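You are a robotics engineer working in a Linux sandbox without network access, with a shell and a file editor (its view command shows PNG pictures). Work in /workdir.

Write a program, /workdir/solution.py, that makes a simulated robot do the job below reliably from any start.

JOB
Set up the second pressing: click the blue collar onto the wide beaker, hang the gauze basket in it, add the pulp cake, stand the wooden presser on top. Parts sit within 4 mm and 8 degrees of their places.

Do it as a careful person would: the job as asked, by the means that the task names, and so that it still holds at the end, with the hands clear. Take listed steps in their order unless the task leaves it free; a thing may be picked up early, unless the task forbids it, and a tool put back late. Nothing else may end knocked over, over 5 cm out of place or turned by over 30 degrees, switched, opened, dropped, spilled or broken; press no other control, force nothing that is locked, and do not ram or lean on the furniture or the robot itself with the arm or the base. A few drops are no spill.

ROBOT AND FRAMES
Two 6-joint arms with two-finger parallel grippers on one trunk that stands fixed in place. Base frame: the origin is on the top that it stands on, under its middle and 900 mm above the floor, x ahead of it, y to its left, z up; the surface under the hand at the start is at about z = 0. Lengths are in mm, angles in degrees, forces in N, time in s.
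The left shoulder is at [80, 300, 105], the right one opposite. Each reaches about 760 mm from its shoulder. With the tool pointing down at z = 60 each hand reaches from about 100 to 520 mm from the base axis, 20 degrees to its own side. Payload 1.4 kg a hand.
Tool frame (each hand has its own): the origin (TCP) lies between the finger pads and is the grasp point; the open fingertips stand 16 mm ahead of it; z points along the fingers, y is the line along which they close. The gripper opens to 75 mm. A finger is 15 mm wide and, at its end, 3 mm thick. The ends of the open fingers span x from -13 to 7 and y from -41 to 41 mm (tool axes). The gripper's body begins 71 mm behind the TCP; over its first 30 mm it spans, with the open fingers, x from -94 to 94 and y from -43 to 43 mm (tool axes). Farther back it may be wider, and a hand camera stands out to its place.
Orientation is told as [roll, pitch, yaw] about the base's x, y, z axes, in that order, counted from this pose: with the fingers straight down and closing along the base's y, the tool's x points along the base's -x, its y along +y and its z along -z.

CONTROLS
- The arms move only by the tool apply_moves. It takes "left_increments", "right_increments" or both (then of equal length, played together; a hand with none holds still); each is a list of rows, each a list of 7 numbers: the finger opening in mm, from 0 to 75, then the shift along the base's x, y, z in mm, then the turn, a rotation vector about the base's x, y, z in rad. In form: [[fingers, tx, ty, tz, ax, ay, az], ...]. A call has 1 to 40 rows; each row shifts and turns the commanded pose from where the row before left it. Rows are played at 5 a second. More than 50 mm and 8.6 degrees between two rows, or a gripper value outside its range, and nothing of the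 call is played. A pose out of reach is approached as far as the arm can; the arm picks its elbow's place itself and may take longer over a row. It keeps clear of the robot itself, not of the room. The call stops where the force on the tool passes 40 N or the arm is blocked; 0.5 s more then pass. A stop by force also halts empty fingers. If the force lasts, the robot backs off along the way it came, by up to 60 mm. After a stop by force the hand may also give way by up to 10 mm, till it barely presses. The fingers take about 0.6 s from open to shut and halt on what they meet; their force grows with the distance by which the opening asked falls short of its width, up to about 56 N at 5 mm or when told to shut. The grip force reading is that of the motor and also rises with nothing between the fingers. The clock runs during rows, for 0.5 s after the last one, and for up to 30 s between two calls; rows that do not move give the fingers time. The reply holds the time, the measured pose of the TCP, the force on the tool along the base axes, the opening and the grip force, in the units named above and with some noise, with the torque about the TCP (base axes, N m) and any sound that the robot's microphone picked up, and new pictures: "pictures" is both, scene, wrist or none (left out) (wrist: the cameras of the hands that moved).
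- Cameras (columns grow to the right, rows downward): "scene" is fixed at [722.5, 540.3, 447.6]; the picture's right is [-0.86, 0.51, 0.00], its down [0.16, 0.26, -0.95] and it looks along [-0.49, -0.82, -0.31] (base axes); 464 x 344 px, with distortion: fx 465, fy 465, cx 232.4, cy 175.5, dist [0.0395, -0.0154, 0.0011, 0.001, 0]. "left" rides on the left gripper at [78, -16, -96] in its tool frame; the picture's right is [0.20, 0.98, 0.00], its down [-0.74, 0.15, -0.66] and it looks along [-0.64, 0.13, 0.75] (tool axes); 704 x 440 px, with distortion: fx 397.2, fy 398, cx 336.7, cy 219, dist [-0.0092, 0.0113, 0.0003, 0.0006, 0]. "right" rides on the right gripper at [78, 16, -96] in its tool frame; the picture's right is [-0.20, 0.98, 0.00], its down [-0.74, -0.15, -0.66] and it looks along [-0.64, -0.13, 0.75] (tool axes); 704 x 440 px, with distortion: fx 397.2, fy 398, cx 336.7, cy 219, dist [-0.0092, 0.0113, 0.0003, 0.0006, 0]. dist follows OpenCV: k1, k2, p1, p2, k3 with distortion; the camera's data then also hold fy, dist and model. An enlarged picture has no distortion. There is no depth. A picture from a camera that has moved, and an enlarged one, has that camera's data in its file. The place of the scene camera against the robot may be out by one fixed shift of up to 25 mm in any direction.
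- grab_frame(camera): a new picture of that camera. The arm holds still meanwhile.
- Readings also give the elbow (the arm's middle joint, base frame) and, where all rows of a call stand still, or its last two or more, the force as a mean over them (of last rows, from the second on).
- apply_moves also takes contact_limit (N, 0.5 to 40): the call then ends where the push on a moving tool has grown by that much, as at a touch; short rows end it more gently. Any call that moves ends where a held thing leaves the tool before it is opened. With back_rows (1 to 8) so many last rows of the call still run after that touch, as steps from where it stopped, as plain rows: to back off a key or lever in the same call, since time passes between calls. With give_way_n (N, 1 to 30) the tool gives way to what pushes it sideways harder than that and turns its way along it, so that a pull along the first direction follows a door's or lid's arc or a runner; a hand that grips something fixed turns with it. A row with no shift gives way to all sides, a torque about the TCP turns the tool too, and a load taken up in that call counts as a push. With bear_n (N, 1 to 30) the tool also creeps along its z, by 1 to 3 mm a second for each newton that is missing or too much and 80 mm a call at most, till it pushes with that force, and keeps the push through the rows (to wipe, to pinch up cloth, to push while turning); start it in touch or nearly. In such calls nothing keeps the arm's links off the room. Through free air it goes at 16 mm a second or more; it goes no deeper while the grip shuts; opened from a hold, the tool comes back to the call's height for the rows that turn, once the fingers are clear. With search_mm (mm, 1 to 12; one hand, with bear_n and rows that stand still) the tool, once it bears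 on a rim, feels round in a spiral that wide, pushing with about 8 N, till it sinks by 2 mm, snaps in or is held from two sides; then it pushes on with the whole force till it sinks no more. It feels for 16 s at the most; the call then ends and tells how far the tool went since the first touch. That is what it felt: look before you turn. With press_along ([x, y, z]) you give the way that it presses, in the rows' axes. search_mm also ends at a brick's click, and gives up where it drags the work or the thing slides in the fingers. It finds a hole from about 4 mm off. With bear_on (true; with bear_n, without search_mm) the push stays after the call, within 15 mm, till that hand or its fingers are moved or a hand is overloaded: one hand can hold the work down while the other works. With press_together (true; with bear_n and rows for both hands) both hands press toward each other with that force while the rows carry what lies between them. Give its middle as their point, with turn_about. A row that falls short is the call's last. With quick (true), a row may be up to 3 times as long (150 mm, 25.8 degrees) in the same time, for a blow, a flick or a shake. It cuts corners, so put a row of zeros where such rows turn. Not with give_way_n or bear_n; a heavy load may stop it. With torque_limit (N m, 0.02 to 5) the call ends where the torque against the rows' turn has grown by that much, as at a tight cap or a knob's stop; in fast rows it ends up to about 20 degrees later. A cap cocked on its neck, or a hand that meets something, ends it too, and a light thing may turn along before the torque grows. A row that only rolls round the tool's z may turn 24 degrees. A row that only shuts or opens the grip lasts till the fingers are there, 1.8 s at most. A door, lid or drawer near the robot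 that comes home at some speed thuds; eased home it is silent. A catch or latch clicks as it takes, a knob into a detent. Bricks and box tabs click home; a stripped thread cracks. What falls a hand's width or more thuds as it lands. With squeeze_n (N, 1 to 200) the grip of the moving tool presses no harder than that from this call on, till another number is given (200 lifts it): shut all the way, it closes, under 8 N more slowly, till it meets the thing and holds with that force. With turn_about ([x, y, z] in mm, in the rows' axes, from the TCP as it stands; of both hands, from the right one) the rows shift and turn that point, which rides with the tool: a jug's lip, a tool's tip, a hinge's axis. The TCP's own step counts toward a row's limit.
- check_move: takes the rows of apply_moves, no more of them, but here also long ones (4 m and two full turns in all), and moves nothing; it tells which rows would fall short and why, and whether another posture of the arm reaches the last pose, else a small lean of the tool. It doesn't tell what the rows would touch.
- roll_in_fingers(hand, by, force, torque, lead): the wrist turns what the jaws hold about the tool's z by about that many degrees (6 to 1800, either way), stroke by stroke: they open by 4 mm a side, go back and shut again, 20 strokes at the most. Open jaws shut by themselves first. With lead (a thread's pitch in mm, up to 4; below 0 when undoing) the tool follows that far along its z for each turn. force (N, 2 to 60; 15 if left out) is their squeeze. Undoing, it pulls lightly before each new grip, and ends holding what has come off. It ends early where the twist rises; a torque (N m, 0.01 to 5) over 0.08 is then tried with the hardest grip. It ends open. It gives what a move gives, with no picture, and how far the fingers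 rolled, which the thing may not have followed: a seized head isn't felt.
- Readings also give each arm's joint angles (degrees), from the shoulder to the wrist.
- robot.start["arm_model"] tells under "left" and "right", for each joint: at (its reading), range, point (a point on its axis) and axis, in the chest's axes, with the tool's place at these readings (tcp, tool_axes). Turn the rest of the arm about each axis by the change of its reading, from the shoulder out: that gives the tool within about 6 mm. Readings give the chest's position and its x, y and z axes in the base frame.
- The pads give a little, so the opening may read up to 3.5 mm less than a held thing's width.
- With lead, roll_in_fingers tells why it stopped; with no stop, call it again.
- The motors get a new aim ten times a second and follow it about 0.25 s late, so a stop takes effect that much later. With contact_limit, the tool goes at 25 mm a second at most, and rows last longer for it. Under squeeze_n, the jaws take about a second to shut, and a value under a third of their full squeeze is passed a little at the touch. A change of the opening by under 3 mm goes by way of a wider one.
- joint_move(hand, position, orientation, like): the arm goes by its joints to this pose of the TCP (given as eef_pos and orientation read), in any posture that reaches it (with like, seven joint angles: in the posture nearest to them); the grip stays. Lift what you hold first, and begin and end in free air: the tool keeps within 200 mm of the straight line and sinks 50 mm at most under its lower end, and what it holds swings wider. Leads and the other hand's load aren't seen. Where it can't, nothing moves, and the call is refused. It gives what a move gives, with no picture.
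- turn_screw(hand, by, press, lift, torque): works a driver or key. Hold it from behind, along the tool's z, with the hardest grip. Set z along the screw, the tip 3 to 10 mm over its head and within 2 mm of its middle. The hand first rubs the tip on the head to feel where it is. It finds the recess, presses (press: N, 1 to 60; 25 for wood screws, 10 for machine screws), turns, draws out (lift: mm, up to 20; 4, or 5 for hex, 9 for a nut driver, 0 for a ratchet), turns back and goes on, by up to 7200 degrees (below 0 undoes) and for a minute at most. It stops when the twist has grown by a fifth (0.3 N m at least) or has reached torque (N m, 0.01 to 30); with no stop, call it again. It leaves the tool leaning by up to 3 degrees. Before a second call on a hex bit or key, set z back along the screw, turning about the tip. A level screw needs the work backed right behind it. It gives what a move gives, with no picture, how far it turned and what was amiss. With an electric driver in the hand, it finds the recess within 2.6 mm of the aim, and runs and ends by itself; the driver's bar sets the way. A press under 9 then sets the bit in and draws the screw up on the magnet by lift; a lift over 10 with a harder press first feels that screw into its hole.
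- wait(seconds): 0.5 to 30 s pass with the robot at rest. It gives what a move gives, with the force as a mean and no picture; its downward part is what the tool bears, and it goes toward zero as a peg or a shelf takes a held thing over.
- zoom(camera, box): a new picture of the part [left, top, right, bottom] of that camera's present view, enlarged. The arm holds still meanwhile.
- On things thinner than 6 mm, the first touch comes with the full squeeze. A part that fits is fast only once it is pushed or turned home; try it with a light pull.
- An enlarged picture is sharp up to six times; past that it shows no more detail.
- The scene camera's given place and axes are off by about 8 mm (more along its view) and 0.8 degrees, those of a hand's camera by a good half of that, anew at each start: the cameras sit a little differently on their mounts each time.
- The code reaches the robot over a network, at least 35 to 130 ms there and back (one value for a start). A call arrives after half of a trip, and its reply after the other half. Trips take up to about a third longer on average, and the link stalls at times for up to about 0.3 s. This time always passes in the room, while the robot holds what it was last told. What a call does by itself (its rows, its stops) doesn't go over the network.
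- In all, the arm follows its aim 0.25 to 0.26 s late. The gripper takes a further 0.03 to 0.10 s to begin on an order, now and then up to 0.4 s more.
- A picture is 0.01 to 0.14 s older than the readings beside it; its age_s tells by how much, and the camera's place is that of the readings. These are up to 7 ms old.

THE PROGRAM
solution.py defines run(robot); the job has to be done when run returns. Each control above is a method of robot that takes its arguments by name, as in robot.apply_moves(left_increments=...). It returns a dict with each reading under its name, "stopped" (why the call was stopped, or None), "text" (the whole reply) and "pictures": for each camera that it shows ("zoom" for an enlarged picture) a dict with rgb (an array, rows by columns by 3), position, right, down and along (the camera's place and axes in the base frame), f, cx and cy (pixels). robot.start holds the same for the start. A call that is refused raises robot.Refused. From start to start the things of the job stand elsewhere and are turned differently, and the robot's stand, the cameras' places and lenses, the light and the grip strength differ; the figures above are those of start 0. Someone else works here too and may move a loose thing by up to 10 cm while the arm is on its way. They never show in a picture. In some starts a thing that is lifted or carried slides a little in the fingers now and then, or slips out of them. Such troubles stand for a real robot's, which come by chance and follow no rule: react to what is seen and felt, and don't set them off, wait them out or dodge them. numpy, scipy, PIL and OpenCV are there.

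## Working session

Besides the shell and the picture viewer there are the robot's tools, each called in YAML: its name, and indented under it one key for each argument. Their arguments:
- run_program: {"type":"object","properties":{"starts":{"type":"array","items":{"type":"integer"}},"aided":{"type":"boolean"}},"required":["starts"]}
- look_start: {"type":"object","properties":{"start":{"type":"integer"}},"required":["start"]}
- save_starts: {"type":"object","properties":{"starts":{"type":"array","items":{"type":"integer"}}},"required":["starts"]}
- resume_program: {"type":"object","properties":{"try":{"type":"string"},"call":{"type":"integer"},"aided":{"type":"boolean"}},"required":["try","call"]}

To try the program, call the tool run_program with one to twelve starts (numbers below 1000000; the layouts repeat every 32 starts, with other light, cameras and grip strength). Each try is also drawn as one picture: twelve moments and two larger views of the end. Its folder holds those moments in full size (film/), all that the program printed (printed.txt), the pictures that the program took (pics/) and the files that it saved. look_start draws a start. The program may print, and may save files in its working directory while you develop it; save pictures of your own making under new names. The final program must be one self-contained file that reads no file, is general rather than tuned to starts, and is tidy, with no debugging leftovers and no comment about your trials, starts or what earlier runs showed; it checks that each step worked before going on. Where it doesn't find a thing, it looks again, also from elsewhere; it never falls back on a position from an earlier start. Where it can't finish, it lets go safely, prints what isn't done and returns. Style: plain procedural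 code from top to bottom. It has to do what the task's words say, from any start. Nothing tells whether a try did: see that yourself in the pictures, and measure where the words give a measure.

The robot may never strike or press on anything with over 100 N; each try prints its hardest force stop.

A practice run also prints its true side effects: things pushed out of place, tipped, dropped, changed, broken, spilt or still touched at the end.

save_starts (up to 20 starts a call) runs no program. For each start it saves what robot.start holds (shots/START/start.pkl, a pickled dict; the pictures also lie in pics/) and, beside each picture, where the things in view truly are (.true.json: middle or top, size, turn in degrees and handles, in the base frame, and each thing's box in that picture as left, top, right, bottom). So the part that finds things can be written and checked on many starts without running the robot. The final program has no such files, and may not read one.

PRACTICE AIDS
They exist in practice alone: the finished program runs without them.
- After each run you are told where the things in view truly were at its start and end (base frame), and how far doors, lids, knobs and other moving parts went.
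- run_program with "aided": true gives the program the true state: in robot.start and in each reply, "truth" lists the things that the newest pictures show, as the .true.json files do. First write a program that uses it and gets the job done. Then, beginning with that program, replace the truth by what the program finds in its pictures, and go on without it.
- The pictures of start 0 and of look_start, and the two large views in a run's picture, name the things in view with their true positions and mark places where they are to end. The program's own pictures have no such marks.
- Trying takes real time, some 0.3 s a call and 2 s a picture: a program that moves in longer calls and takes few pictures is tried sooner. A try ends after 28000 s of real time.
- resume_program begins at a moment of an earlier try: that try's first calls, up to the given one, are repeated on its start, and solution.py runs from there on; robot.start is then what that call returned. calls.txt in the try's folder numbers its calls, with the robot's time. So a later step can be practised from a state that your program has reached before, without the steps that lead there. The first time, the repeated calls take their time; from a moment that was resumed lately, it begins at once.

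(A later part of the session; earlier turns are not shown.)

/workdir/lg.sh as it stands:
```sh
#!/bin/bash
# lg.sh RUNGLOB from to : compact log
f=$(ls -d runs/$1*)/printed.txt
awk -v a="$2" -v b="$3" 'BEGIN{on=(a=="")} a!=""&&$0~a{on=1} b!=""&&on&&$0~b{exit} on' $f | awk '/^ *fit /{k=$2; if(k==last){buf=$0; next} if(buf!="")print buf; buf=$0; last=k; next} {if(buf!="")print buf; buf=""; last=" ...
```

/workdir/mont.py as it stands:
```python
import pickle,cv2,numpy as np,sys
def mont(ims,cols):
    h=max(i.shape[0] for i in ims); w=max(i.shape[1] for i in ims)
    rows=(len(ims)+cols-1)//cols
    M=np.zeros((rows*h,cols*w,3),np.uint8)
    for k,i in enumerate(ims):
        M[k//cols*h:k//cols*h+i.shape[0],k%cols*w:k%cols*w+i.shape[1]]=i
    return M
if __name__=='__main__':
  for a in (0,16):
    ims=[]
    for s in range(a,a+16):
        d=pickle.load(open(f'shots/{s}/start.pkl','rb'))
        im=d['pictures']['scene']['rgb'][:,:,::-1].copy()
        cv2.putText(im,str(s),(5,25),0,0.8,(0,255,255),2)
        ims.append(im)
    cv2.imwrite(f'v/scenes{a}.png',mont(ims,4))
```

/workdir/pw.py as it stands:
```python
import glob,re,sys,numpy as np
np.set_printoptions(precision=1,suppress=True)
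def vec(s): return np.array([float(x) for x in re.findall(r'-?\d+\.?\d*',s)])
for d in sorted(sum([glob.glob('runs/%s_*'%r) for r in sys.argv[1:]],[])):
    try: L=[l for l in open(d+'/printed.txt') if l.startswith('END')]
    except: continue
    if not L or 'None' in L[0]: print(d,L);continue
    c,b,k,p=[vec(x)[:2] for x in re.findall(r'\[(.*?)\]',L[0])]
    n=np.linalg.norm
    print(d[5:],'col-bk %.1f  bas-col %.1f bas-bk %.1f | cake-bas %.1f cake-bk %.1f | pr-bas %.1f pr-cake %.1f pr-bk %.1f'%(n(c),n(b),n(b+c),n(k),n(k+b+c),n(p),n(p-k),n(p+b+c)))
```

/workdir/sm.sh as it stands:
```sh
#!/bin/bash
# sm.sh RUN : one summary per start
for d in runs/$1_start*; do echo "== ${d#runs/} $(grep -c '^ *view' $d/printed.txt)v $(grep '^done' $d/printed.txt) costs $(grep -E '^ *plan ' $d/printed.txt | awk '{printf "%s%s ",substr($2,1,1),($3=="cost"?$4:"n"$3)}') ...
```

run_program:
  starts: [193,197,198,199,200,202,206,218]
  aided: true

```text
start 193: the program ran to its end; ended at 393 s after 243 calls; force stops 0; side effects: none; picture: runs/034_start193/film.png
truly, at the start (base frame, mm): wide steel beaker middle [228.0, 15.0, 40.0], turned -90.0 degrees; gauze basket middle [188.0, -163.0, 30.0], turned -84.0 degrees; pulp cake middle [396.0, -77.0, 15.0], turned -93.0 degrees; wooden presser middle [345.0, 45.0, 39.0], turned -90.0 degrees; blue collar middle [245.0, 198.0, 8.0], turned -88.0 degrees; strainer middle [446.0, 206.0, 76.0], turned -140.0 degrees; coconut pulp middle [511.0, 259.0, 67.0]; steel tumbler middle [344.0, -187.0, 53.0], turned -90.0 degrees; steel pot middle [513.0, 261.0, 50.0], turned -90.0 degrees; mixer cord middle [497.0, -223.0, 18.0]; square bowl middle [341.0, 417.0, 32.0], turned -78.0 degrees; kitchen scale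 tare button middle [545.0, -364.0, 19.0], slid to -0.0 (shut 0.0, open 2.0); peeled garlic clove middle [230.0, -331.0, 8.0]; garlic bowl middle [220.0, -330.0, 12.0], turned -90.0 degrees; chilli paste bowl middle [235.0, 397.0, 18.0], turned -90.0 degrees; square plate middle [296.0, 456.0, 8.0], turned -85.0 degrees
truly, at the end (base frame, mm): wide steel beaker middle [228.0, 15.0, 40.0], turned -90.0 degrees; gauze basket middle [204.0, -13.0, 75.0], turned -131.0 degrees; pulp cake middle [226.0, 13.0, 62.0], turned -159.0 degrees; wooden presser middle [227.0, 13.0, 114.0], turned -134.0 degrees; blue collar middle [246.0, -13.0, 78.0], turned -57.0 degrees; peeled garlic clove middle [230.0, -331.0, 8.0]; garlic bowl middle [220.0, -330.0, 12.0], turned -90.0 degrees; peeled garlic clove middle [210.0, -328.0, 8.0]; steel tumbler middle [344.0, -187.0, 53.0], turned -90.0 degrees; mixer plug middle [260.0, -573.0, 210.0], turned -180.0 degrees; chilli paste bowl middle [235.0, 397.0, 18.0], turned -90.0 degrees; square bowl middle [341.0, 417.0, 32.0], turned -78.0 degrees; strainer middle [446.0, 206.0, 76.0], turned -140.0 degrees; square plate middle [296.0, 456.0, 8.0], turned -85.0 degrees; coconut pulp middle [511.0, 259.0, 67.0]; steel pot middle [513.0, 261.0, 50.0], turned -90.0 degrees
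truly, parts that move: kitchen scale tare button slides from 0 (shut) to 2 (open) mm: -0 at the start, -0 to -0 on the way, -0 at the end; mixer speed dial turns from 0 (shut) to 105 (open) degrees: -0 at the start, -0 to -0 on the way, -0 at the end; mixer coupler turns from 0 (shut) to 360 (open) degrees: -0 at the start, -0 to -0 on the way, -0 at the end; mixer reset button slides from 0 (shut) to 3 (open) mm: -0 at the start, -0 to -0 on the way, -0 at the end; top right counter unit drawer slides from 0 (shut) to 475 (open) mm: 0 at the start, 0 to 0 on the way, 0 at the end

start 197: the program ran to its end; ended at 422 s after 274 calls; force stops 0; side effects: none; picture: runs/034_start197/film.png
truly, at the start (base frame, mm): wide steel beaker middle [228.0, 15.0, 40.0], turned -90.0 degrees; gauze basket middle [193.0, -161.0, 30.0], turned -67.0 degrees; pulp cake middle [374.0, -67.0, 15.0], turned -83.0 degrees; wooden presser middle [345.0, 45.0, 39.0], turned -90.0 degrees; blue collar middle [243.0, 238.0, 8.0], turned 8.0 degrees; strainer middle [446.0, 206.0, 76.0], turned -140.0 degrees; coconut pulp middle [511.0, 259.0, 67.0]; steel tumbler middle [344.0, -187.0, 53.0], turned -90.0 degrees; steel pot middle [513.0, 261.0, 50.0], turned -90.0 degrees; mixer cord middle [497.0, -223.0, 18.0]; square bowl middle [341.0, 417.0, 32.0], turned -78.0 degrees; kitchen scale tare button middle [545.0, -364.0, 19.0], slid to -0.0 (shut 0.0, open 2.0); garlic bowl middle [220.0, -330.0, 12.0], turned -90.0 degrees; chilli paste bowl middle [235.0, 397.0, 18.0], turned -90.0 degrees; square plate middle [296.0, 456.0, 8.0], turned -85.0 degrees; steel saucer middle [374.0, -67.0, 4.0], turned -83.0 degrees
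truly, at the end (base frame, mm): wide steel beaker middle [228.0, 15.0, 40.0], turned -90.0 degrees; gauze basket middle [215.0, -17.0, 75.0], turned -112.0 degrees; pulp cake middle [227.0, 16.0, 62.0], turned -38.0 degrees; wooden presser middle [227.0, 16.0, 114.0], turned -135.0 degrees; blue collar middle [197.0, 4.0, 78.0], turned -161.0 degrees; garlic bowl middle [220.0, -330.0, 12.0], turned -90.0 degrees; steel tumbler middle [344.0, -187.0, 53.0], turned -90.0 degrees; chilli paste bowl middle [235.0, 397.0, 18.0], turned -90.0 degrees; mixer plug middle [260.0, -573.0, 210.0], turned -180.0 degrees; square bowl middle [341.0, 417.0, 32.0], turned -78.0 degrees; socket switch middle [182.0, -580.0, 209.0], turned to 8.0 degrees (shut -8.0, open 8.0); strainer middle [446.0, 206.0, 76.0], turned -140.0 degrees; square plate middle [296.0, 456.0, 8.0], turned -85.0 degrees; coconut pulp middle [511.0, 259.0, 67.0]; steel pot middle [513.0, 261.0, 50.0], turned -90.0 degrees; mixer cord middle [497.0, -223.0, 18.0]
truly, parts that move: kitchen scale tare button slides from 0 (shut) to 2 (open) mm: -0 at the start, -0 to -0 on the way, -0 at the end; mixer reset button slides from 0 (shut) to 3 (open) mm: -0 at the start, -0 to -0 on the way, -0 at the end; mixer speed dial turns from 0 (shut) to 105 (open) degrees: -0 at the start, -0 to -0 on the way, -0 at the end; socket switch turns from -8 (shut) to 8 (open) degrees: 8 at the start, 8 to 8 on the way, 8 at the end

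start 198: the program ran to its end; ended at 461 s after 245 calls; force stops 0; side effects: none; picture: runs/034_start198/film.png
truly, at the start (base frame, mm): wide steel beaker middle [228.0, 15.0, 40.0], turned -90.0 degrees; gauze basket middle [207.0, -183.0, 30.0], turned -85.0 degrees; pulp cake middle [353.0, -82.0, 15.0], turned -95.0 degrees; wooden presser middle [345.0, 45.0, 39.0], turned -90.0 degrees; blue collar middle [269.0, 209.0, 8.0], turned 79.0 degrees; strainer middle [447.0, 206.0, 76.0], turned -139.0 degrees; coconut pulp middle [511.0, 259.0, 67.0]; steel tumbler middle [344.0, -187.0, 53.0], turned -90.0 degrees; steel pot middle [513.0, 261.0, 50.0], turned -90.0 degrees; mixer cord middle [497.0, -223.0, 18.0]; square bowl middle [341.0, 417.0, 32.0], turned -78.0 degrees; kitchen scale tare button middle [545.0, -364.0, 19.0], slid to -0.0 (shut 0.0, open 2.0); garlic bowl middle [220.0, -330.0, 12.0], turned -90.0 degrees; chilli paste bowl middle [235.0, 397.0, 18.0], turned -90.0 degrees; square plate middle [296.0, 456.0, 8.0], turned -85.0 degrees; steel saucer middle [353.0, -82.0, 4.0], turned -95.0 degrees
truly, at the end (base frame, mm): wide steel beaker middle [228.0, 15.0, 40.0], turned -90.0 degrees; gauze basket middle [207.0, -183.0, 30.0], turned -85.0 degrees; pulp cake middle [353.0, -82.0, 15.0], turned -95.0 degrees; wooden presser middle [345.0, 45.0, 39.0], turned -90.0 degrees; blue collar middle [228.0, 48.0, 78.0], turned 90.0 degrees; garlic bowl middle [210.0, -337.0, 12.0], turned -90.0 degrees; steel tumbler middle [344.0, -187.0, 53.0], turned -90.0 degrees; peeled garlic clove middle [198.0, -333.0, 8.0]; chilli paste bowl middle [235.0, 397.0, 18.0], turned -90.0 degrees; mixer plug middle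 [260.0, -573.0, 210.0], turned -180.0 degrees; square bowl middle [341.0, 417.0, 32.0], turned -78.0 degrees; socket switch middle [182.0, -580.0, 209.0], turned to 8.0 degrees (shut -8.0, open 8.0); strainer middle [447.0, 206.0, 76.0], turned -139.0 degrees; square plate middle [296.0, 456.0, 8.0], turned -85.0 degrees; coconut pulp middle [511.0, 259.0, 67.0]; steel pot middle [513.0, 261.0, 50.0], turned -90.0 degrees
truly, parts that move: kitchen scale tare button slides from 0 (shut) to 2 (open) mm: -0 at the start, -0 to -0 on the way, -0 at the end; mixer reset button slides from 0 (shut) to 3 (open) mm: -0 at the start, -0 to -0 on the way, -0 at the end; socket switch turns from -8 (shut) to 8 (open) degrees: 8 at the start, 8 to 8 on the way, 8 at the end; mixer speed dial turns from 0 (shut) to 105 (open) degrees: -0 at the start, -0 to -0 on the way, -0 at the end

start 199: the program ran to its end; ended at 359 s after 212 calls; force stops 0; side effects: none; picture: runs/034_start199/film.png
truly, at the start (base frame, mm): wide steel beaker middle [228.0, 15.0, 40.0], turned -90.0 degrees; gauze basket middle [202.0, -175.0, 30.0], turned -99.0 degrees; pulp cake middle [355.0, -60.0, 15.0], turned -89.0 degrees; wooden presser middle [345.0, 45.0, 39.0], turned -90.0 degrees; blue collar middle [269.0, 219.0, 8.0], turned -12.0 degrees; strainer middle [446.0, 206.0, 76.0], turned -140.0 degrees; coconut pulp middle [510.0, 259.0, 67.0]; steel tumbler middle [344.0, -187.0, 53.0], turned -90.0 degrees; steel pot middle [513.0, 261.0, 50.0], turned -90.0 degrees; mixer cord middle [497.0, -223.0, 18.0]; square bowl middle [341.0, 417.0, 32.0], turned -78.0 degrees; kitchen scale tare button middle [545.0, -364.0, 19.0], slid to -0.0 (shut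 0.0, open 2.0); garlic bowl middle [220.0, -330.0, 12.0], turned -90.0 degrees; chilli paste bowl middle [235.0, 397.0, 18.0], turned -90.0 degrees; square plate middle [296.0, 456.0, 8.0], turned -85.0 degrees; steel saucer middle [355.0, -60.0, 4.0], turned -89.0 degrees
truly, at the end (base frame, mm): wide steel beaker middle [228.0, 15.0, 40.0], turned -90.0 degrees; gauze basket middle [218.0, -21.0, 75.0], turned -105.0 degrees; pulp cake middle [228.0, 14.0, 62.0], turned -63.0 degrees; wooden presser middle [227.0, 13.0, 114.0], turned -135.0 degrees; blue collar middle [200.0, -1.0, 78.0], turned -150.0 degrees; garlic bowl middle [220.0, -330.0, 12.0], turned -90.0 degrees; steel tumbler middle [344.0, -187.0, 53.0], turned -90.0 degrees; chilli paste bowl middle [235.0, 397.0, 18.0], turned -90.0 degrees; mixer plug middle [260.0, -573.0, 210.0], turned -180.0 degrees; square bowl middle [341.0, 417.0, 32.0], turned -78.0 degrees; socket switch middle [182.0, -580.0, 209.0], turned to 8.0 degrees (shut -8.0, open 8.0); strainer middle [446.0, 206.0, 76.0], turned -140.0 degrees; square plate middle [296.0, 456.0, 8.0], turned -85.0 degrees; coconut pulp middle [510.0, 259.0, 67.0]; steel pot middle [513.0, 261.0, 50.0], turned -90.0 degrees; mixer cord middle [497.0, -223.0, 18.0]
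truly, parts that move: kitchen scale tare button slides from 0 (shut) to 2 (open) mm: -0 at the start, -0 to -0 on the way, -0 at the end; mixer speed dial turns from 0 (shut) to 105 (open) degrees: -0 at the start, -0 to -0 on the way, -0 at the end; mixer coupler turns from 0 (shut) to 360 (open) degrees: -0 at the start, -0 to -0 on the way, -0 at the end; mixer reset button slides from 0 (shut) to 3 (open) mm: -0 at the start, -0 to -0 on the way, -0 at the end; socket switch turns from -8 (shut) to 8 (open) degrees: 8 at the start, 8 to 8 on the way, 8 at the end

start 200: the program ran to its end; ended at 381 s after 240 calls; force stops 0; side effects: none; picture: runs/034_start200/film.png
truly, at the start (base frame, mm): wide steel beaker middle [228.0, 15.0, 40.0], turned -90.0 degrees; gauze basket middle [182.0, -175.0, 30.0], turned -105.0 degrees; pulp cake middle [372.0, -66.0, 15.0], turned -100.0 degrees; wooden presser middle [345.0, 45.0, 39.0], turned -90.0 degrees; blue collar middle [230.0, 189.0, 8.0], turned -164.0 degrees; strainer middle [446.0, 206.0, 76.0], turned -140.0 degrees; coconut pulp middle [511.0, 259.0, 67.0]; steel tumbler middle [344.0, -187.0, 53.0], turned -90.0 degrees; steel pot middle [513.0, 261.0, 50.0], turned -90.0 degrees; mixer cord middle [497.0, -223.0, 18.0]; square bowl middle [341.0, 417.0, 32.0], turned -78.0 degrees; kitchen scale tare button middle [545.0, -364.0, 19.0], slid to -0.0 (shut 0.0, open 2.0); garlic bowl middle [220.0, -330.0, 12.0], turned -90.0 degrees; chilli paste bowl middle [235.0, 397.0, 18.0], turned -90.0 degrees; square plate middle [296.0, 456.0, 8.0], turned -85.0 degrees; steel saucer middle [372.0, -66.0, 4.0], turned -100.0 degrees
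truly, at the end (base frame, mm): wide steel beaker middle [228.0, 15.0, 40.0], turned -90.0 degrees; gauze basket middle [198.0, -1.0, 75.0], turned -151.0 degrees; pulp cake middle [228.0, 14.0, 62.0], turned -172.0 degrees; wooden presser middle [229.0, 16.0, 114.0], turned -135.0 degrees; blue collar middle [199.0, 31.0, 78.0], turned 152.0 degrees; garlic bowl middle [220.0, -330.0, 12.0], turned -90.0 degrees; steel tumbler middle [344.0, -187.0, 53.0], turned -90.0 degrees; chilli paste bowl middle [235.0, 397.0, 18.0], turned -90.0 degrees; mixer plug middle [260.0, -573.0, 210.0], turned -180.0 degrees; square bowl middle [341.0, 417.0, 32.0], turned -78.0 degrees; strainer middle [446.0, 206.0, 76.0], turned -140.0 degrees; square plate middle [296.0, 456.0, 8.0], turned -85.0 degrees; coconut pulp middle [511.0, 259.0, 67.0]; steel pot middle [513.0, 261.0, 50.0], turned -90.0 degrees; mixer cord middle [497.0, -223.0, 18.0]; steel saucer middle [372.0, -66.0, 4.0], turned -100.0 degrees
truly, parts that move: kitchen scale tare button slides from 0 (shut) to 2 (open) mm: -0 at the start, -0 to -0 on the way, -0 at the end; mixer reset button slides from 0 (shut) to 3 (open) mm: -0 at the start, -0 to -0 on the way, -0 at the end; socket switch turns from -8 (shut) to 8 (open) degrees: 8 at the start, 8 to 8 on the way, 8 at the end; mixer speed dial turns from 0 (shut) to 105 (open) degrees: -0 at the start, -0 to -0 on the way, -0 at the end

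start 202: the program ran to its end; ended at 390 s after 240 calls; force stops 0; side effects: none; picture: runs/034_start202/film.png
truly, at the start (base frame, mm): wide steel beaker middle [228.0, 15.0, 40.0], turned -90.0 degrees; gauze basket middle [165.0, -159.0, 30.0], turned -98.0 degrees; pulp cake middle [379.0, -52.0, 15.0], turned -87.0 degrees; wooden presser middle [345.0, 45.0, 39.0], turned -90.0 degrees; blue collar middle [238.0, 193.0, 8.0], turned 16.0 degrees; strainer middle [445.0, 206.0, 76.0], turned -140.0 degrees; coconut pulp middle [510.0, 259.0, 67.0]; steel tumbler middle [344.0, -187.0, 53.0], turned -90.0 degrees; steel pot middle [513.0, 261.0, 50.0], turned -90.0 degrees; mixer cord middle [497.0, -223.0, 18.0]; square bowl middle [341.0, 417.0, 32.0], turned -78.0 degrees; kitchen scale tare button middle [545.0, -364.0, 19.0], slid to -0.0 (shut 0.0, open 2.0); garlic bowl middle [220.0, -330.0, 12.0], turned -90.0 degrees; chilli paste bowl middle [235.0, 397.0, 18.0], turned -90.0 degrees; square plate middle [296.0, 456.0, 8.0], turned -85.0 degrees; steel saucer middle [379.0, -52.0, 4.0], turned -87.0 degrees
truly, at the end (base frame, mm): wide steel beaker middle [228.0, 15.0, 40.0], turned -90.0 degrees; gauze basket middle [199.0, -7.0, 75.0], turned -142.0 degrees; pulp cake middle [229.0, 14.0, 62.0], turned -146.0 degrees; wooden presser middle [228.0, 15.0, 114.0], turned -136.0 degrees; blue collar middle [229.0, 48.0, 78.0], turned 88.0 degrees; garlic bowl middle [220.0, -330.0, 12.0], turned -90.0 degrees; steel tumbler middle [344.0, -187.0, 53.0], turned -90.0 degrees; chilli paste bowl middle [235.0, 397.0, 18.0], turned -90.0 degrees; square bowl middle [341.0, 417.0, 32.0], turned -78.0 degrees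; socket switch middle [182.0, -580.0, 209.0], turned to 8.0 degrees (shut -8.0, open 8.0); strainer middle [445.0, 206.0, 76.0], turned -140.0 degrees; square plate middle [296.0, 456.0, 8.0], turned -85.0 degrees; coconut pulp middle [510.0, 259.0, 67.0]; steel pot middle [513.0, 261.0, 50.0], turned -90.0 degrees; mixer cord middle [497.0, -223.0, 18.0]; steel saucer middle [379.0, -52.0, 4.0], turned -87.0 degrees
truly, parts that move: kitchen scale tare button slides from 0 (shut) to 2 (open) mm: -0 at the start, -0 to -0 on the way, -0 at the end; mixer reset button slides from 0 (shut) to 3 (open) mm: -0 at the start, -0 to -0 on the way, -0 at the end; mixer speed dial turns from 0 (shut) to 105 (open) degrees: -0 at the start, -0 to -0 on the way, -0 at the end; socket switch turns from -8 (shut) to 8 (open) degrees: 8 at the start, 8 to 8 on the way, 8 at the end

start 206: the program ran to its end; ended at 339 s after 201 calls; force stops 0; side effects: none; picture: runs/034_start206/film.png
truly, at the start (base frame, mm): wide steel beaker middle [228.0, 15.0, 40.0], turned -90.0 degrees; gauze basket middle [183.0, -173.0, 30.0], turned -103.0 degrees; pulp cake middle [375.0, -50.0, 15.0], turned -89.0 degrees; wooden presser middle [345.0, 45.0, 39.0], turned -90.0 degrees; blue collar middle [240.0, 205.0, 8.0], turned -143.0 degrees; strainer middle [446.0, 206.0, 76.0], turned -140.0 degrees; coconut pulp middle [511.0, 259.0, 67.0]; steel tumbler middle [344.0, -187.0, 53.0], turned -90.0 degrees; steel pot middle [513.0, 261.0, 50.0], turned -90.0 degrees; mixer cord middle [497.0, -223.0, 18.0]; square bowl middle [341.0, 417.0, 32.0], turned -78.0 degrees; kitchen scale tare button middle [545.0, -364.0, 19.0], slid to -0.0 (shut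 0.0, open 2.0); garlic bowl middle [220.0, -330.0, 12.0], turned -90.0 degrees; chilli paste bowl middle [235.0, 397.0, 18.0], turned -90.0 degrees; square plate middle [296.0, 456.0, 8.0], turned -85.0 degrees; mixer speed dial middle [524.0, -56.0, 89.0], turned to -0.0 degrees (shut 0.0, open 105.0)
truly, at the end (base frame, mm): wide steel beaker middle [228.0, 15.0, 40.0], turned -90.0 degrees; gauze basket middle [241.0, -18.0, 75.0], turned -69.0 degrees; pulp cake middle [229.0, 16.0, 62.0], turned -149.0 degrees; wooden presser middle [229.0, 15.0, 114.0], turned -135.0 degrees; blue collar middle [203.0, -6.0, 78.0], turned -140.0 degrees; peeled garlic clove middle [230.0, -331.0, 8.0]; garlic bowl middle [220.0, -330.0, 12.0], turned -90.0 degrees; peeled garlic clove middle [210.0, -328.0, 8.0]; steel tumbler middle [344.0, -187.0, 53.0], turned -90.0 degrees; chilli paste bowl middle [235.0, 397.0, 18.0], turned -90.0 degrees; square bowl middle [341.0, 417.0, 32.0], turned -78.0 degrees; socket switch middle [182.0, -580.0, 209.0], turned to 8.0 degrees (shut -8.0, open 8.0); strainer middle [446.0, 206.0, 76.0], turned -140.0 degrees; square plate middle [296.0, 456.0, 8.0], turned -85.0 degrees; coconut pulp middle [511.0, 259.0, 67.0]; steel pot middle [513.0, 261.0, 50.0], turned -90.0 degrees
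truly, parts that move: kitchen scale tare button slides from 0 (shut) to 2 (open) mm: -0 at the start, -0 to -0 on the way, -0 at the end; mixer speed dial turns from 0 (shut) to 105 (open) degrees: -0 at the start, -0 to -0 on the way, -0 at the end; mixer reset button slides from 0 (shut) to 3 (open) mm: -0 at the start, -0 to -0 on the way, -0 at the end; socket switch turns from -8 (shut) to 8 (open) degrees: 8 at the start, 8 to 8 on the way, 8 at the end

start 218: the program ran to its end; ended at 422 s after 245 calls; force stops 0; side effects: none; picture: runs/034_start218/film.png
truly, at the start (base frame, mm): wide steel beaker middle [178.0, 115.0, 40.0], turned -90.0 degrees; gauze basket middle [151.0, -45.0, 30.0], turned -93.0 degrees; pulp cake middle [303.0, 39.0, 15.0], turned -78.0 degrees; wooden presser middle [295.0, 145.0, 39.0], turned -90.0 degrees; blue collar middle [221.0, 297.0, 8.0], turned 88.0 degrees; strainer middle [397.0, 306.0, 76.0], turned -139.0 degrees; coconut pulp middle [461.0, 360.0, 67.0]; steel pot middle [463.0, 361.0, 50.0], turned -90.0 degrees; kitchen scale tare button middle [495.0, -264.0, 19.0], slid to -0.0 (shut 0.0, open 2.0); kitchen scale middle [550.0, -350.0, 9.0], turned 180.0 degrees; mixer cord middle [447.0, -123.0, 18.0]; mixer reset button middle [540.0, 104.0, 86.0], slid to -0.0 (shut 0.0, open 3.0); steel tumbler middle [294.0, -87.0, 53.0], turned -90.0 degrees; mixer speed dial middle [474.0, 44.0, 89.0], turned to -0.0 degrees (shut 0.0, open 105.0); garlic bowl middle [170.0, -230.0, 12.0], turned -90.0 degrees; square bowl middle [291.0, 517.0, 32.0], turned -78.0 degrees
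truly, at the end (base frame, mm): wide steel beaker middle [178.0, 115.0, 40.0], turned -90.0 degrees; gauze basket middle [168.0, 82.0, 75.0], turned -108.0 degrees; wooden presser middle [177.0, 116.0, 114.0], turned -105.0 degrees; blue collar middle [192.0, 85.0, 78.0], turned -65.0 degrees; mixer plug middle [210.0, -473.0, 210.0], turned -180.0 degrees; strainer middle [397.0, 306.0, 76.0], turned -139.0 degrees; peeled garlic clove middle [180.0, -231.0, 8.0]; garlic bowl middle [170.0, -230.0, 12.0], turned -90.0 degrees; coconut pulp middle [461.0, 360.0, 67.0]; steel tumbler middle [294.0, -87.0, 53.0], turned -90.0 degrees; steel pot middle [463.0, 361.0, 50.0], turned -90.0 degrees; chilli paste bowl middle [185.0, 497.0, 18.0], turned -90.0 degrees; square bowl middle [288.0, 531.0, 32.0], turned -85.0 degrees; kitchen scale tare button middle [495.0, -264.0, 19.0], slid to -0.0 (shut 0.0, open 2.0); mixer cord middle [447.0, -123.0, 18.0]; square plate middle [245.0, 556.0, 8.0], turned -85.0 degrees
truly, parts that move: kitchen scale tare button slides from 0 (shut) to 2 (open) mm: -0 at the start, -0 to -0 on the way, -0 at the end; mixer reset button slides from 0 (shut) to 3 (open) mm: -0 at the start, -0 to -0 on the way, -0 at the end; mixer speed dial turns from 0 (shut) to 105 (open) degrees: -0 at the start, -0 to -0 on the way, -0 at the end; mixer coupler turns from 0 (shut) to 360 (open) degrees: -0 at the start, -0 to -0 on the way, -0 at the end; socket switch turns from -8 (shut) to 8 (open) degrees: 8 at the start, 8 to 8 on the way, 8 at the end
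```

```bash
cd /workdir && ./sm.sh 034; python3 pw.py 034
```

```text
== 034_start193 27v done 705 cpu 59 MB 360 costs l6.8 r4.0 r11.2 ln1.08 r14.6 
END collar [0.3 -0.7 0. ] t0; basket [-1. -0.5 0. ] t0; cake [-1.3 -0.8 0. ] t0; presser [-0.3 -0.8 0. ] t0;
== 034_start197 34v done 784 cpu 62 MB 347 costs l17.2 r3.4 r8.8 r15.6 
END collar [-0.3 -0.4 0. ] t0; basket [0.6 1.3 0. ] t0; cake [-1.3 0.1 0. ] t0; presser [-1.3 0.1 0. ] t0;
== 034_start198 51v done 827 cpu 81 MB 351 costs l26.1 r18.1 r24.9 r21.9 r21.9 r21.9 r21.9 r21.9 r21.9 r21.9 
Trying the basket again: the basket isn't under the hand.
Trying the basket again: the fingers missed the basket.
Trying the basket again: the collar isn't where it was.
Trying the basket again: the collar isn't where it was.
Trying the basket again: the collar isn't where it was.
Trying the basket again: the collar isn't where it was.
Trying the basket again: the collar isn't where it was.
Trying the basket again: the collar isn't where it was.
Trying the basket again: the collar isn't where it was.
Giving up: the basket didn't get to its place in 9 tries. Not in place: basket, cake, presser
END collar [0. 0.5 0. ] t0; basket [-24.1 -163.1 -45. ] t0; cake [149.1 65.6 -2. ] t0; presser [141.1 192.6 -30. ] t0;
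== 034_start199 25v done 691 cpu 58 MB 350 costs l10.1 r2.9 r13.2 r14.6 
END collar [0.1 0.2 0. ] t0; basket [-1. -2. 0.] t0; cake [0.8 0.7 0. ] t0; presser [-0.2 -0.3 0. ] t0;
== 034_start200 28v done 696 cpu 60 MB 348 costs l6.6 r3.3 r10.5 ln1.19 r15.1 
END collar [-0.3 0.7 0. ] t0; basket [1.4 0.5 0. ] t0; cake [-1. -2.2 0. ] t0; presser [-0. -0.2 0. ] t0;
== 034_start202 29v done 737 cpu 61 MB 367 costs r15.5 r3.2 r10.4 ln1.16 r15.1 
END collar [-0.1 0.5 0. ] t0; basket [-0.9 -0.7 0. ] t0; cake [2. -0.9 0. ] t0; presser [1. 0.1 0. ] t0;
== 034_start206 26v done 674 cpu 60 MB 364 costs l5.8 r4.5 r11.8 r15.7 
END collar [-0.1 -0.1 0. ] t0; basket [0.4 0.3 0. ] t0; cake [0.7 0.9 0. ] t0; presser [0.7 -0.1 0. ] t0;
== 034_start218 30v done 742 cpu 62 MB 347 costs l63.3 l32.1 r9.8 l14.9 l12.8 
Trying the collar again: the collar isn't under the hand.
END collar [0.3 -0.5 0. ] t0; basket [0.7 1.3 0. ] t0; cake [0. -0.8 0. ] t0; presser [-2. 0.2 0. ] t0;
034_start193 col-bk 0.8  bas-col 1.1 bas-bk 1.4 | cake-bas 1.5 cake-bk 2.8 | pr-bas 0.9 pr-cake 1.0 pr-bk 2.2
034_start197 col-bk 0.5  bas-col 1.4 bas-bk 0.9 | cake-bas 1.3 cake-bk 1.4 | pr-bas 1.3 pr-cake 0.0 pr-bk 1.4
034_start198 col-bk 0.5  bas-col 164.9 bas-bk 164.4 | cake-bas 162.9 cake-bk 158.2 | pr-bas 238.8 pr-cake 127.3 pr-bk 120.8
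034_start199 col-bk 0.2  bas-col 2.2 bas-bk 2.0 | cake-bas 1.1 cake-bk 1.1 | pr-bas 0.4 pr-cake 1.4 pr-bk 2.4
034_start200 col-bk 0.8  bas-col 1.5 bas-bk 1.6 | cake-bas 2.4 cake-bk 1.0 | pr-bas 0.2 pr-cake 2.2 pr-bk 1.5
034_start202 col-bk 0.5  bas-col 1.1 bas-bk 1.0 | cake-bas 2.2 cake-bk 1.5 | pr-bas 1.0 pr-cake 1.4 pr-bk 0.1
034_start206 col-bk 0.1  bas-col 0.5 bas-bk 0.4 | cake-bas 1.1 cake-bk 1.5 | pr-bas 0.7 pr-cake 1.0 pr-bk 1.0
034_start218 col-bk 0.6  bas-col 1.5 bas-bk 1.3 | cake-bas 0.8 cake-bk 1.0 | pr-bas 2.0 pr-cake 2.2 pr-bk 1.4
```

```bash
cd /workdir && ./lg.sh 034_start198 | grep -v "^ [HW]" | cut -c1-165 | head -92
```

```text
> survey t 0
 REBASE [-1.4 -0.5 5.4]
errors [0. 0.6 -0.6 1.3 -0.2 -2.8 0.2 -0.3 0.1 0.5 -0.1 -0.7] [0.2 2.9 -0.5 -0.7 -0.4 2. 0.7 -0.7 0.1 0.5 0.1 -0.2]
collar [263.7 175.2 0. ] 80 2 err [0.9 -1.9 0. ]
basket [220.9 -326.8 0. ] 102 2 err [17. -179.1 0. ]
presser [343.3 42.1 0. ] 0 4 err [-1.7 -2.9 0. ]
beaker [228.5 13.1 0. ] 0 4 err [0.5 -1.9 0. ]
cake [352.5 -85. 0. ] 0 5 err [-0.5 -3. -2. ]
clutter tumbler [75.9 16.7] -0; tumbler [350.5 -193.7] -0; tumbler [222.8 -140.2] -0; tumbler [344. -192.3] -0; pot [510.4 256. ] -142; pot [511.6 257.1] -142;
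> do_step collar t 235
 > plan_transfer collar t 263
 plan left cost 26.1 side -1.0 pitch 0.0 pick_yaw -90.0 put_yaw -75.0
 > pick t 266
 > sight beaker t 266
 view 10 call 28 tcp [176.3 23.2 164.3] open 45.8 F [-1.3, 4.8, -3.4] 0.0 collar [262.8 177.1 0. ] t0
 fit beaker seen 0.9 sup 0.99 [226.6 14.3 -0.2] tilt [1.2 0.2] moved [-1.9 1.2 -0.2] err [-1.4 -0.7 -0.2]
 > sight collar t 275
 view 11 call 30 tcp [179. 192.8 151.8] open 45.8 F [0.2, -2.2, 1.9] 0.0 collar [262.8 177.1 0. ] t0
 fit collar seen 0.94 sup 0.93 [261.3 176.2 -0.8] tilt [1.3 -0.2] moved [-2.8 0. -0.8] err [-1.5 -0.9 -0.8]
 view 12 call 33 tcp [212.2 175.3 49.9] open 45.8 F [-0.1, 0.9, 2.2] 0.1 collar [262.8 177.1 0. ] t0
 fit collar seen 0.78 sup 0.71 [263.4 174.5 -1.1] tilt [0.1 0.3] moved [1. -2. -1.1] err [0.6 -2.6 -1.1]
 > put t 309
 view 13 call 43 tcp [178.8 -0. 123.9] open 22.5 F [2.7, -4.1, 1.0] 34.7 collar [228. 10.5 103. ] t0
 fit collar seen 0.62 sup 0.68 [229.3 10.1 104.5] tilt [-0.2 -0.5] moved [0.4 -1.7 0.2] err [1.3 -0.4 1.5]
 fit beaker seen 0.43 sup 0.87 [229.4 14.7 1.4] tilt [-0. 0.1] moved [0.7 1.4 1.4] err [1.4 -0.3 1.4]
 view 14 call 45 tcp [177.6 5.2 116.1] open 22.5 F [0.3, -3.1, 0.2] 34.7 collar [227. 15.5 95. ] t0
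 fit collar seen 0.61 sup 0.71 [228. 15. 96.7] tilt [-0.2 -0.3] moved [-0.2 -0. 0.1] err [1. -0.5 1.7]
 fit beaker seen 0.24 sup 0.88 [230.2 13.8 0.1] tilt [0. 0.] moved [1.4 0.5 0.1] err [2.2 -1.2 0.1]
 LINE collar True err [-1.2 0.6 1.6] pre [0.3 1.1 1.7]
 TEXT heard: snap
 relax [10.2 -1.5 -15. ] F [-4.7, 1.9, 4.2]
 LOWER collar True rel [0. 0.5 0. ] est [-2.6 0.2 0.6]
 > in_place collar t 350
 view 15 call 61 tcp [163. 44. 197.2] open 0.1 F [0.3, -2.6, 2.0] 25.9 collar [228. 15.5 70. ] t0
 fit collar seen 0.9 sup 0.91 [228.4 14.5 72.2] tilt [0.9 0.2] moved [-0.3 1.2 2.2] err [0.4 -1. 2.2]
 SEAT collar [-0.3 1.2 2.2 0.9 0.2] true [0. 0.5 0. ] 0
> do_step basket t 355
 REBASE [-3.7 -0.7 3.4]
 > plan_transfer basket t 362
 plan right cost 18.1 side -1.0 pitch 22.0 pick_yaw 90.0 put_yaw 120.0
 > pick t 365
 > sight collar t 365
 MISS 64 [-0.6 0.1 -1.6 2. -2. -1. ] F [-2.0, -1.4, -1.4]
 view 16 call 65 tcp [357.1 -16.5 167.3] open 26.3 F [-1.6, -2.4, -1.6] 0.1 basket [203.9 -147.6 0. ] t0
 fit collar seen 1.0 sup 0.83 [229.8 17.4 70.8] tilt [0.1 0.8] moved [1.4 2.8 0.8] err [1.8 1.9 0.8]
 > sight basket t 376
 view 17 call 67 tcp [255.4 -402.2 147.3] open 26.3 F [2.4, -0.4, 1.2] 0.1 basket [203.9 -147.6 0. ] t0
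 fit basket seen 0.76 sup 0.7 [212.7 -345.2 -16.6] tilt [2. 0.2] moved [-0.6 7.6 -8.3] err [8.8 -197.5 -16.6]
 view 18 call 69 tcp [237.5 -376.1 153.1] open 26.3 F [2.1, -1.0, 2.1] 0.1 basket [203.9 -147.6 0. ] t0
 fit basket seen 0.77 sup 0.71 [212.6 -343.3 -13.4] tilt [1.8 0.9] moved [-0.7 0.9 -3.8] err [8.7 -195.7 -13.4]
 view 19 call 71 tcp [236. -435.7 204.5] open 26.3 F [1.3, -0.2, 2.3] 0.1 basket [203.9 -147.6 0. ] t0
 fit basket seen 0.81 sup 0.71 [207. -345.4 -8.6] tilt [2.3 -0.3] moved [0.7 6.9 -8.6] err [3.1 -197.8 -8.6]
 view 20 call 73 tcp [340.7 -309.7 209.3] open 26.3 F [-2.8, -1.2, -3.7] 0.0 basket [203.9 -147.6 0. ] t0
 fit basket seen 0.87 sup 0.64 [224.8 -336.5 -7.2] tilt [1.7 1.1] moved [-3.3 1.3 -7.2] err [20.9 -188.8 -7.2]
 view 21 call 76 tcp [261.2 -342. 83.1] open 26.3 F [1.4, -0.2, 1.8] 0.1 basket [203.9 -147.6 0. ] t0
 fit basket seen 0.8 sup 0.17 [225.7 -340.2 1.5] tilt [0.3 -0.5] moved [2.8 -2.4 1.5] err [21.8 -192.6 1.5]
Trying the basket again: the basket isn't under the hand.
 > find basket t 421
 > sight basket t 428
 view 22 call 80 tcp [186.7 -292.1 156.2] open 26.3 F [1.1, 0.7, 2.8] 0.1 basket [203.9 -147.6 0. ] t0
 fit basket seen 0.65 sup 0.74 [206.6 -332.8 -8.7] tilt [2. 1.] moved [3.8 -3.1 -8.7] err [2.7 -185.1 -8.7]
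 view 23 call 82 tcp [163.8 -399.9 150.4] open 26.3 F [-1.9, 2.7, -2.3] 0.1 basket [203.9 -147.6 0. ] t0
 fit basket seen 0.8 sup 0.68 [204.1 -339.9 -7.7] tilt [2.8 0.4] moved [1.7 0.7 -7.7] err [0.2 -192.3 -7.7]
 > plan_transfer basket t 447
 plan right cost 24.9 side 1.0 pitch 8.0 pick_yaw -60.0 put_yaw 90.0
 > pick t 449
 > sight collar t 449
 view 24 call 85 tcp [305.3 -89.1 180.2] open 26.3 F [-2.4, -2.5, -2.4] 0.0 basket [203.9 -147.6 0. ] t0
 fit collar seen 1.0 sup 0.81 [228.1 16.3 80.1] tilt [1.6 1.1] moved [1.3 -3. 1.9] err [0.1 0.8 10.1]
 > sight basket t 458
 view 25 call 87 tcp [226. -225.4 148.2] open 26.3 F [0.8, 0.5, 0.8] 0.0 basket [203.9 -147.6 0. ] t0
 view 26 call 90 tcp [245.4 -302.1 89.8] open 26.3 F [-0.6, 0.2, 2.1] 0.0 basket [203.9 -147.6 0. ] t0
 fit basket seen 0.94 sup 0.61 [217. -324.3 -8.6] tilt [1.7 0.8] moved [3.8 -1.5 -8.6] err [13.1 -176.7 -8.6]
Trying the basket again: the fingers missed the basket.
 > plan_transfer basket t 501
 plan right cost 21.9 side 1.0 pitch 8.0 pick_yaw -75.0 put_yaw 75.0
 > pick t 504
 > sight collar t 504
 view 27 call 100 tcp [284.9 -59.9 188.1] open 25.9 F [-1.1, -3.7, -2.6] 0.0 basket [203.9 -147.6 0. ] t0
 fit collar seen 1.0 sup 0.82 [230.3 16.1 84.4] tilt [0.5 0.7] moved [0.1 -5.4 5.6] err [2.3 0.6 14.4]
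 view 28 call 102 tcp [171.7 12.7 159.4] open 25.9 F [0.3, -0.3, 3.0] 0.1 basket [203.9 -147.6 0. ] t0
 fit collar seen 0.7 sup 0.84 [229.2 18. 85.5] tilt [0. 0.2] moved [-4.8 0. 7.7] err [1.2 2.5 15.5]
 view 29 call 104 tcp [243.1 -83.7 168.3] open 25.9 F [2.3, 3.1, 0.9] 0.1 basket [203.9 -147.6 0. ] t0
 fit collar seen 0.88 sup 0.77 [229.1 17. 86.1] tilt [1.5 -0. ] moved [-2.3 -9.3 8.6] err [1.1 1.5 16.1]
 view 30 call 106 tcp [154.8 -51.9 160.5] open 25.9 F [0.4, 2.0, 2.0] 0.0 basket [203.9 -147.6 0. ] t0
 fit collar seen 0.87 sup 0.84 [228.9 19.3 87.8] tilt [1. 0.2] moved [-6.8 -10.8 10.8] err [0.9 3.8 17.8]
 < sight False
Trying the basket again: the collar isn't where it was.
 > find collar t 534
 > sight collar t 540
 view 31 call 109 tcp [222.4 101.1 179. ] open 26.2 F [1.8, -0.1, 2.2] 0.0 basket [203.9 -147.6 0. ] t0
 fit collar seen 0.93 sup 0.79 [229.6 15.3 71.7] tilt [0.1 -0.1] moved [1.5 -1.1 1.7] err [1.6 -0.2 1.7]
```

```bash
cd /workdir && python3 mv.py 034_start198 5,6,7,8,9,17 3 0.62; cat mv.py | head -20
```

```text
import sys,cv2,glob
from mont import mont
d=glob.glob('runs/%s*'%sys.argv[1])[0];ids=[int(x) for x in sys.argv[2].split(',')]
ims=[cv2.imread('%s/dv/%02d.jpg'%(d,i)) for i in ids];s=float(sys.argv[4]) if len(sys.argv)>4 else 1
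cv2.imwrite('v/a.png',mont([cv2.resize(i,None,fx=s,fy=s,interpolation=cv2.INTER_AREA) for i in ims if i is not None],int(sys.argv[3]) if len(sys.argv)>3 else 2))
```

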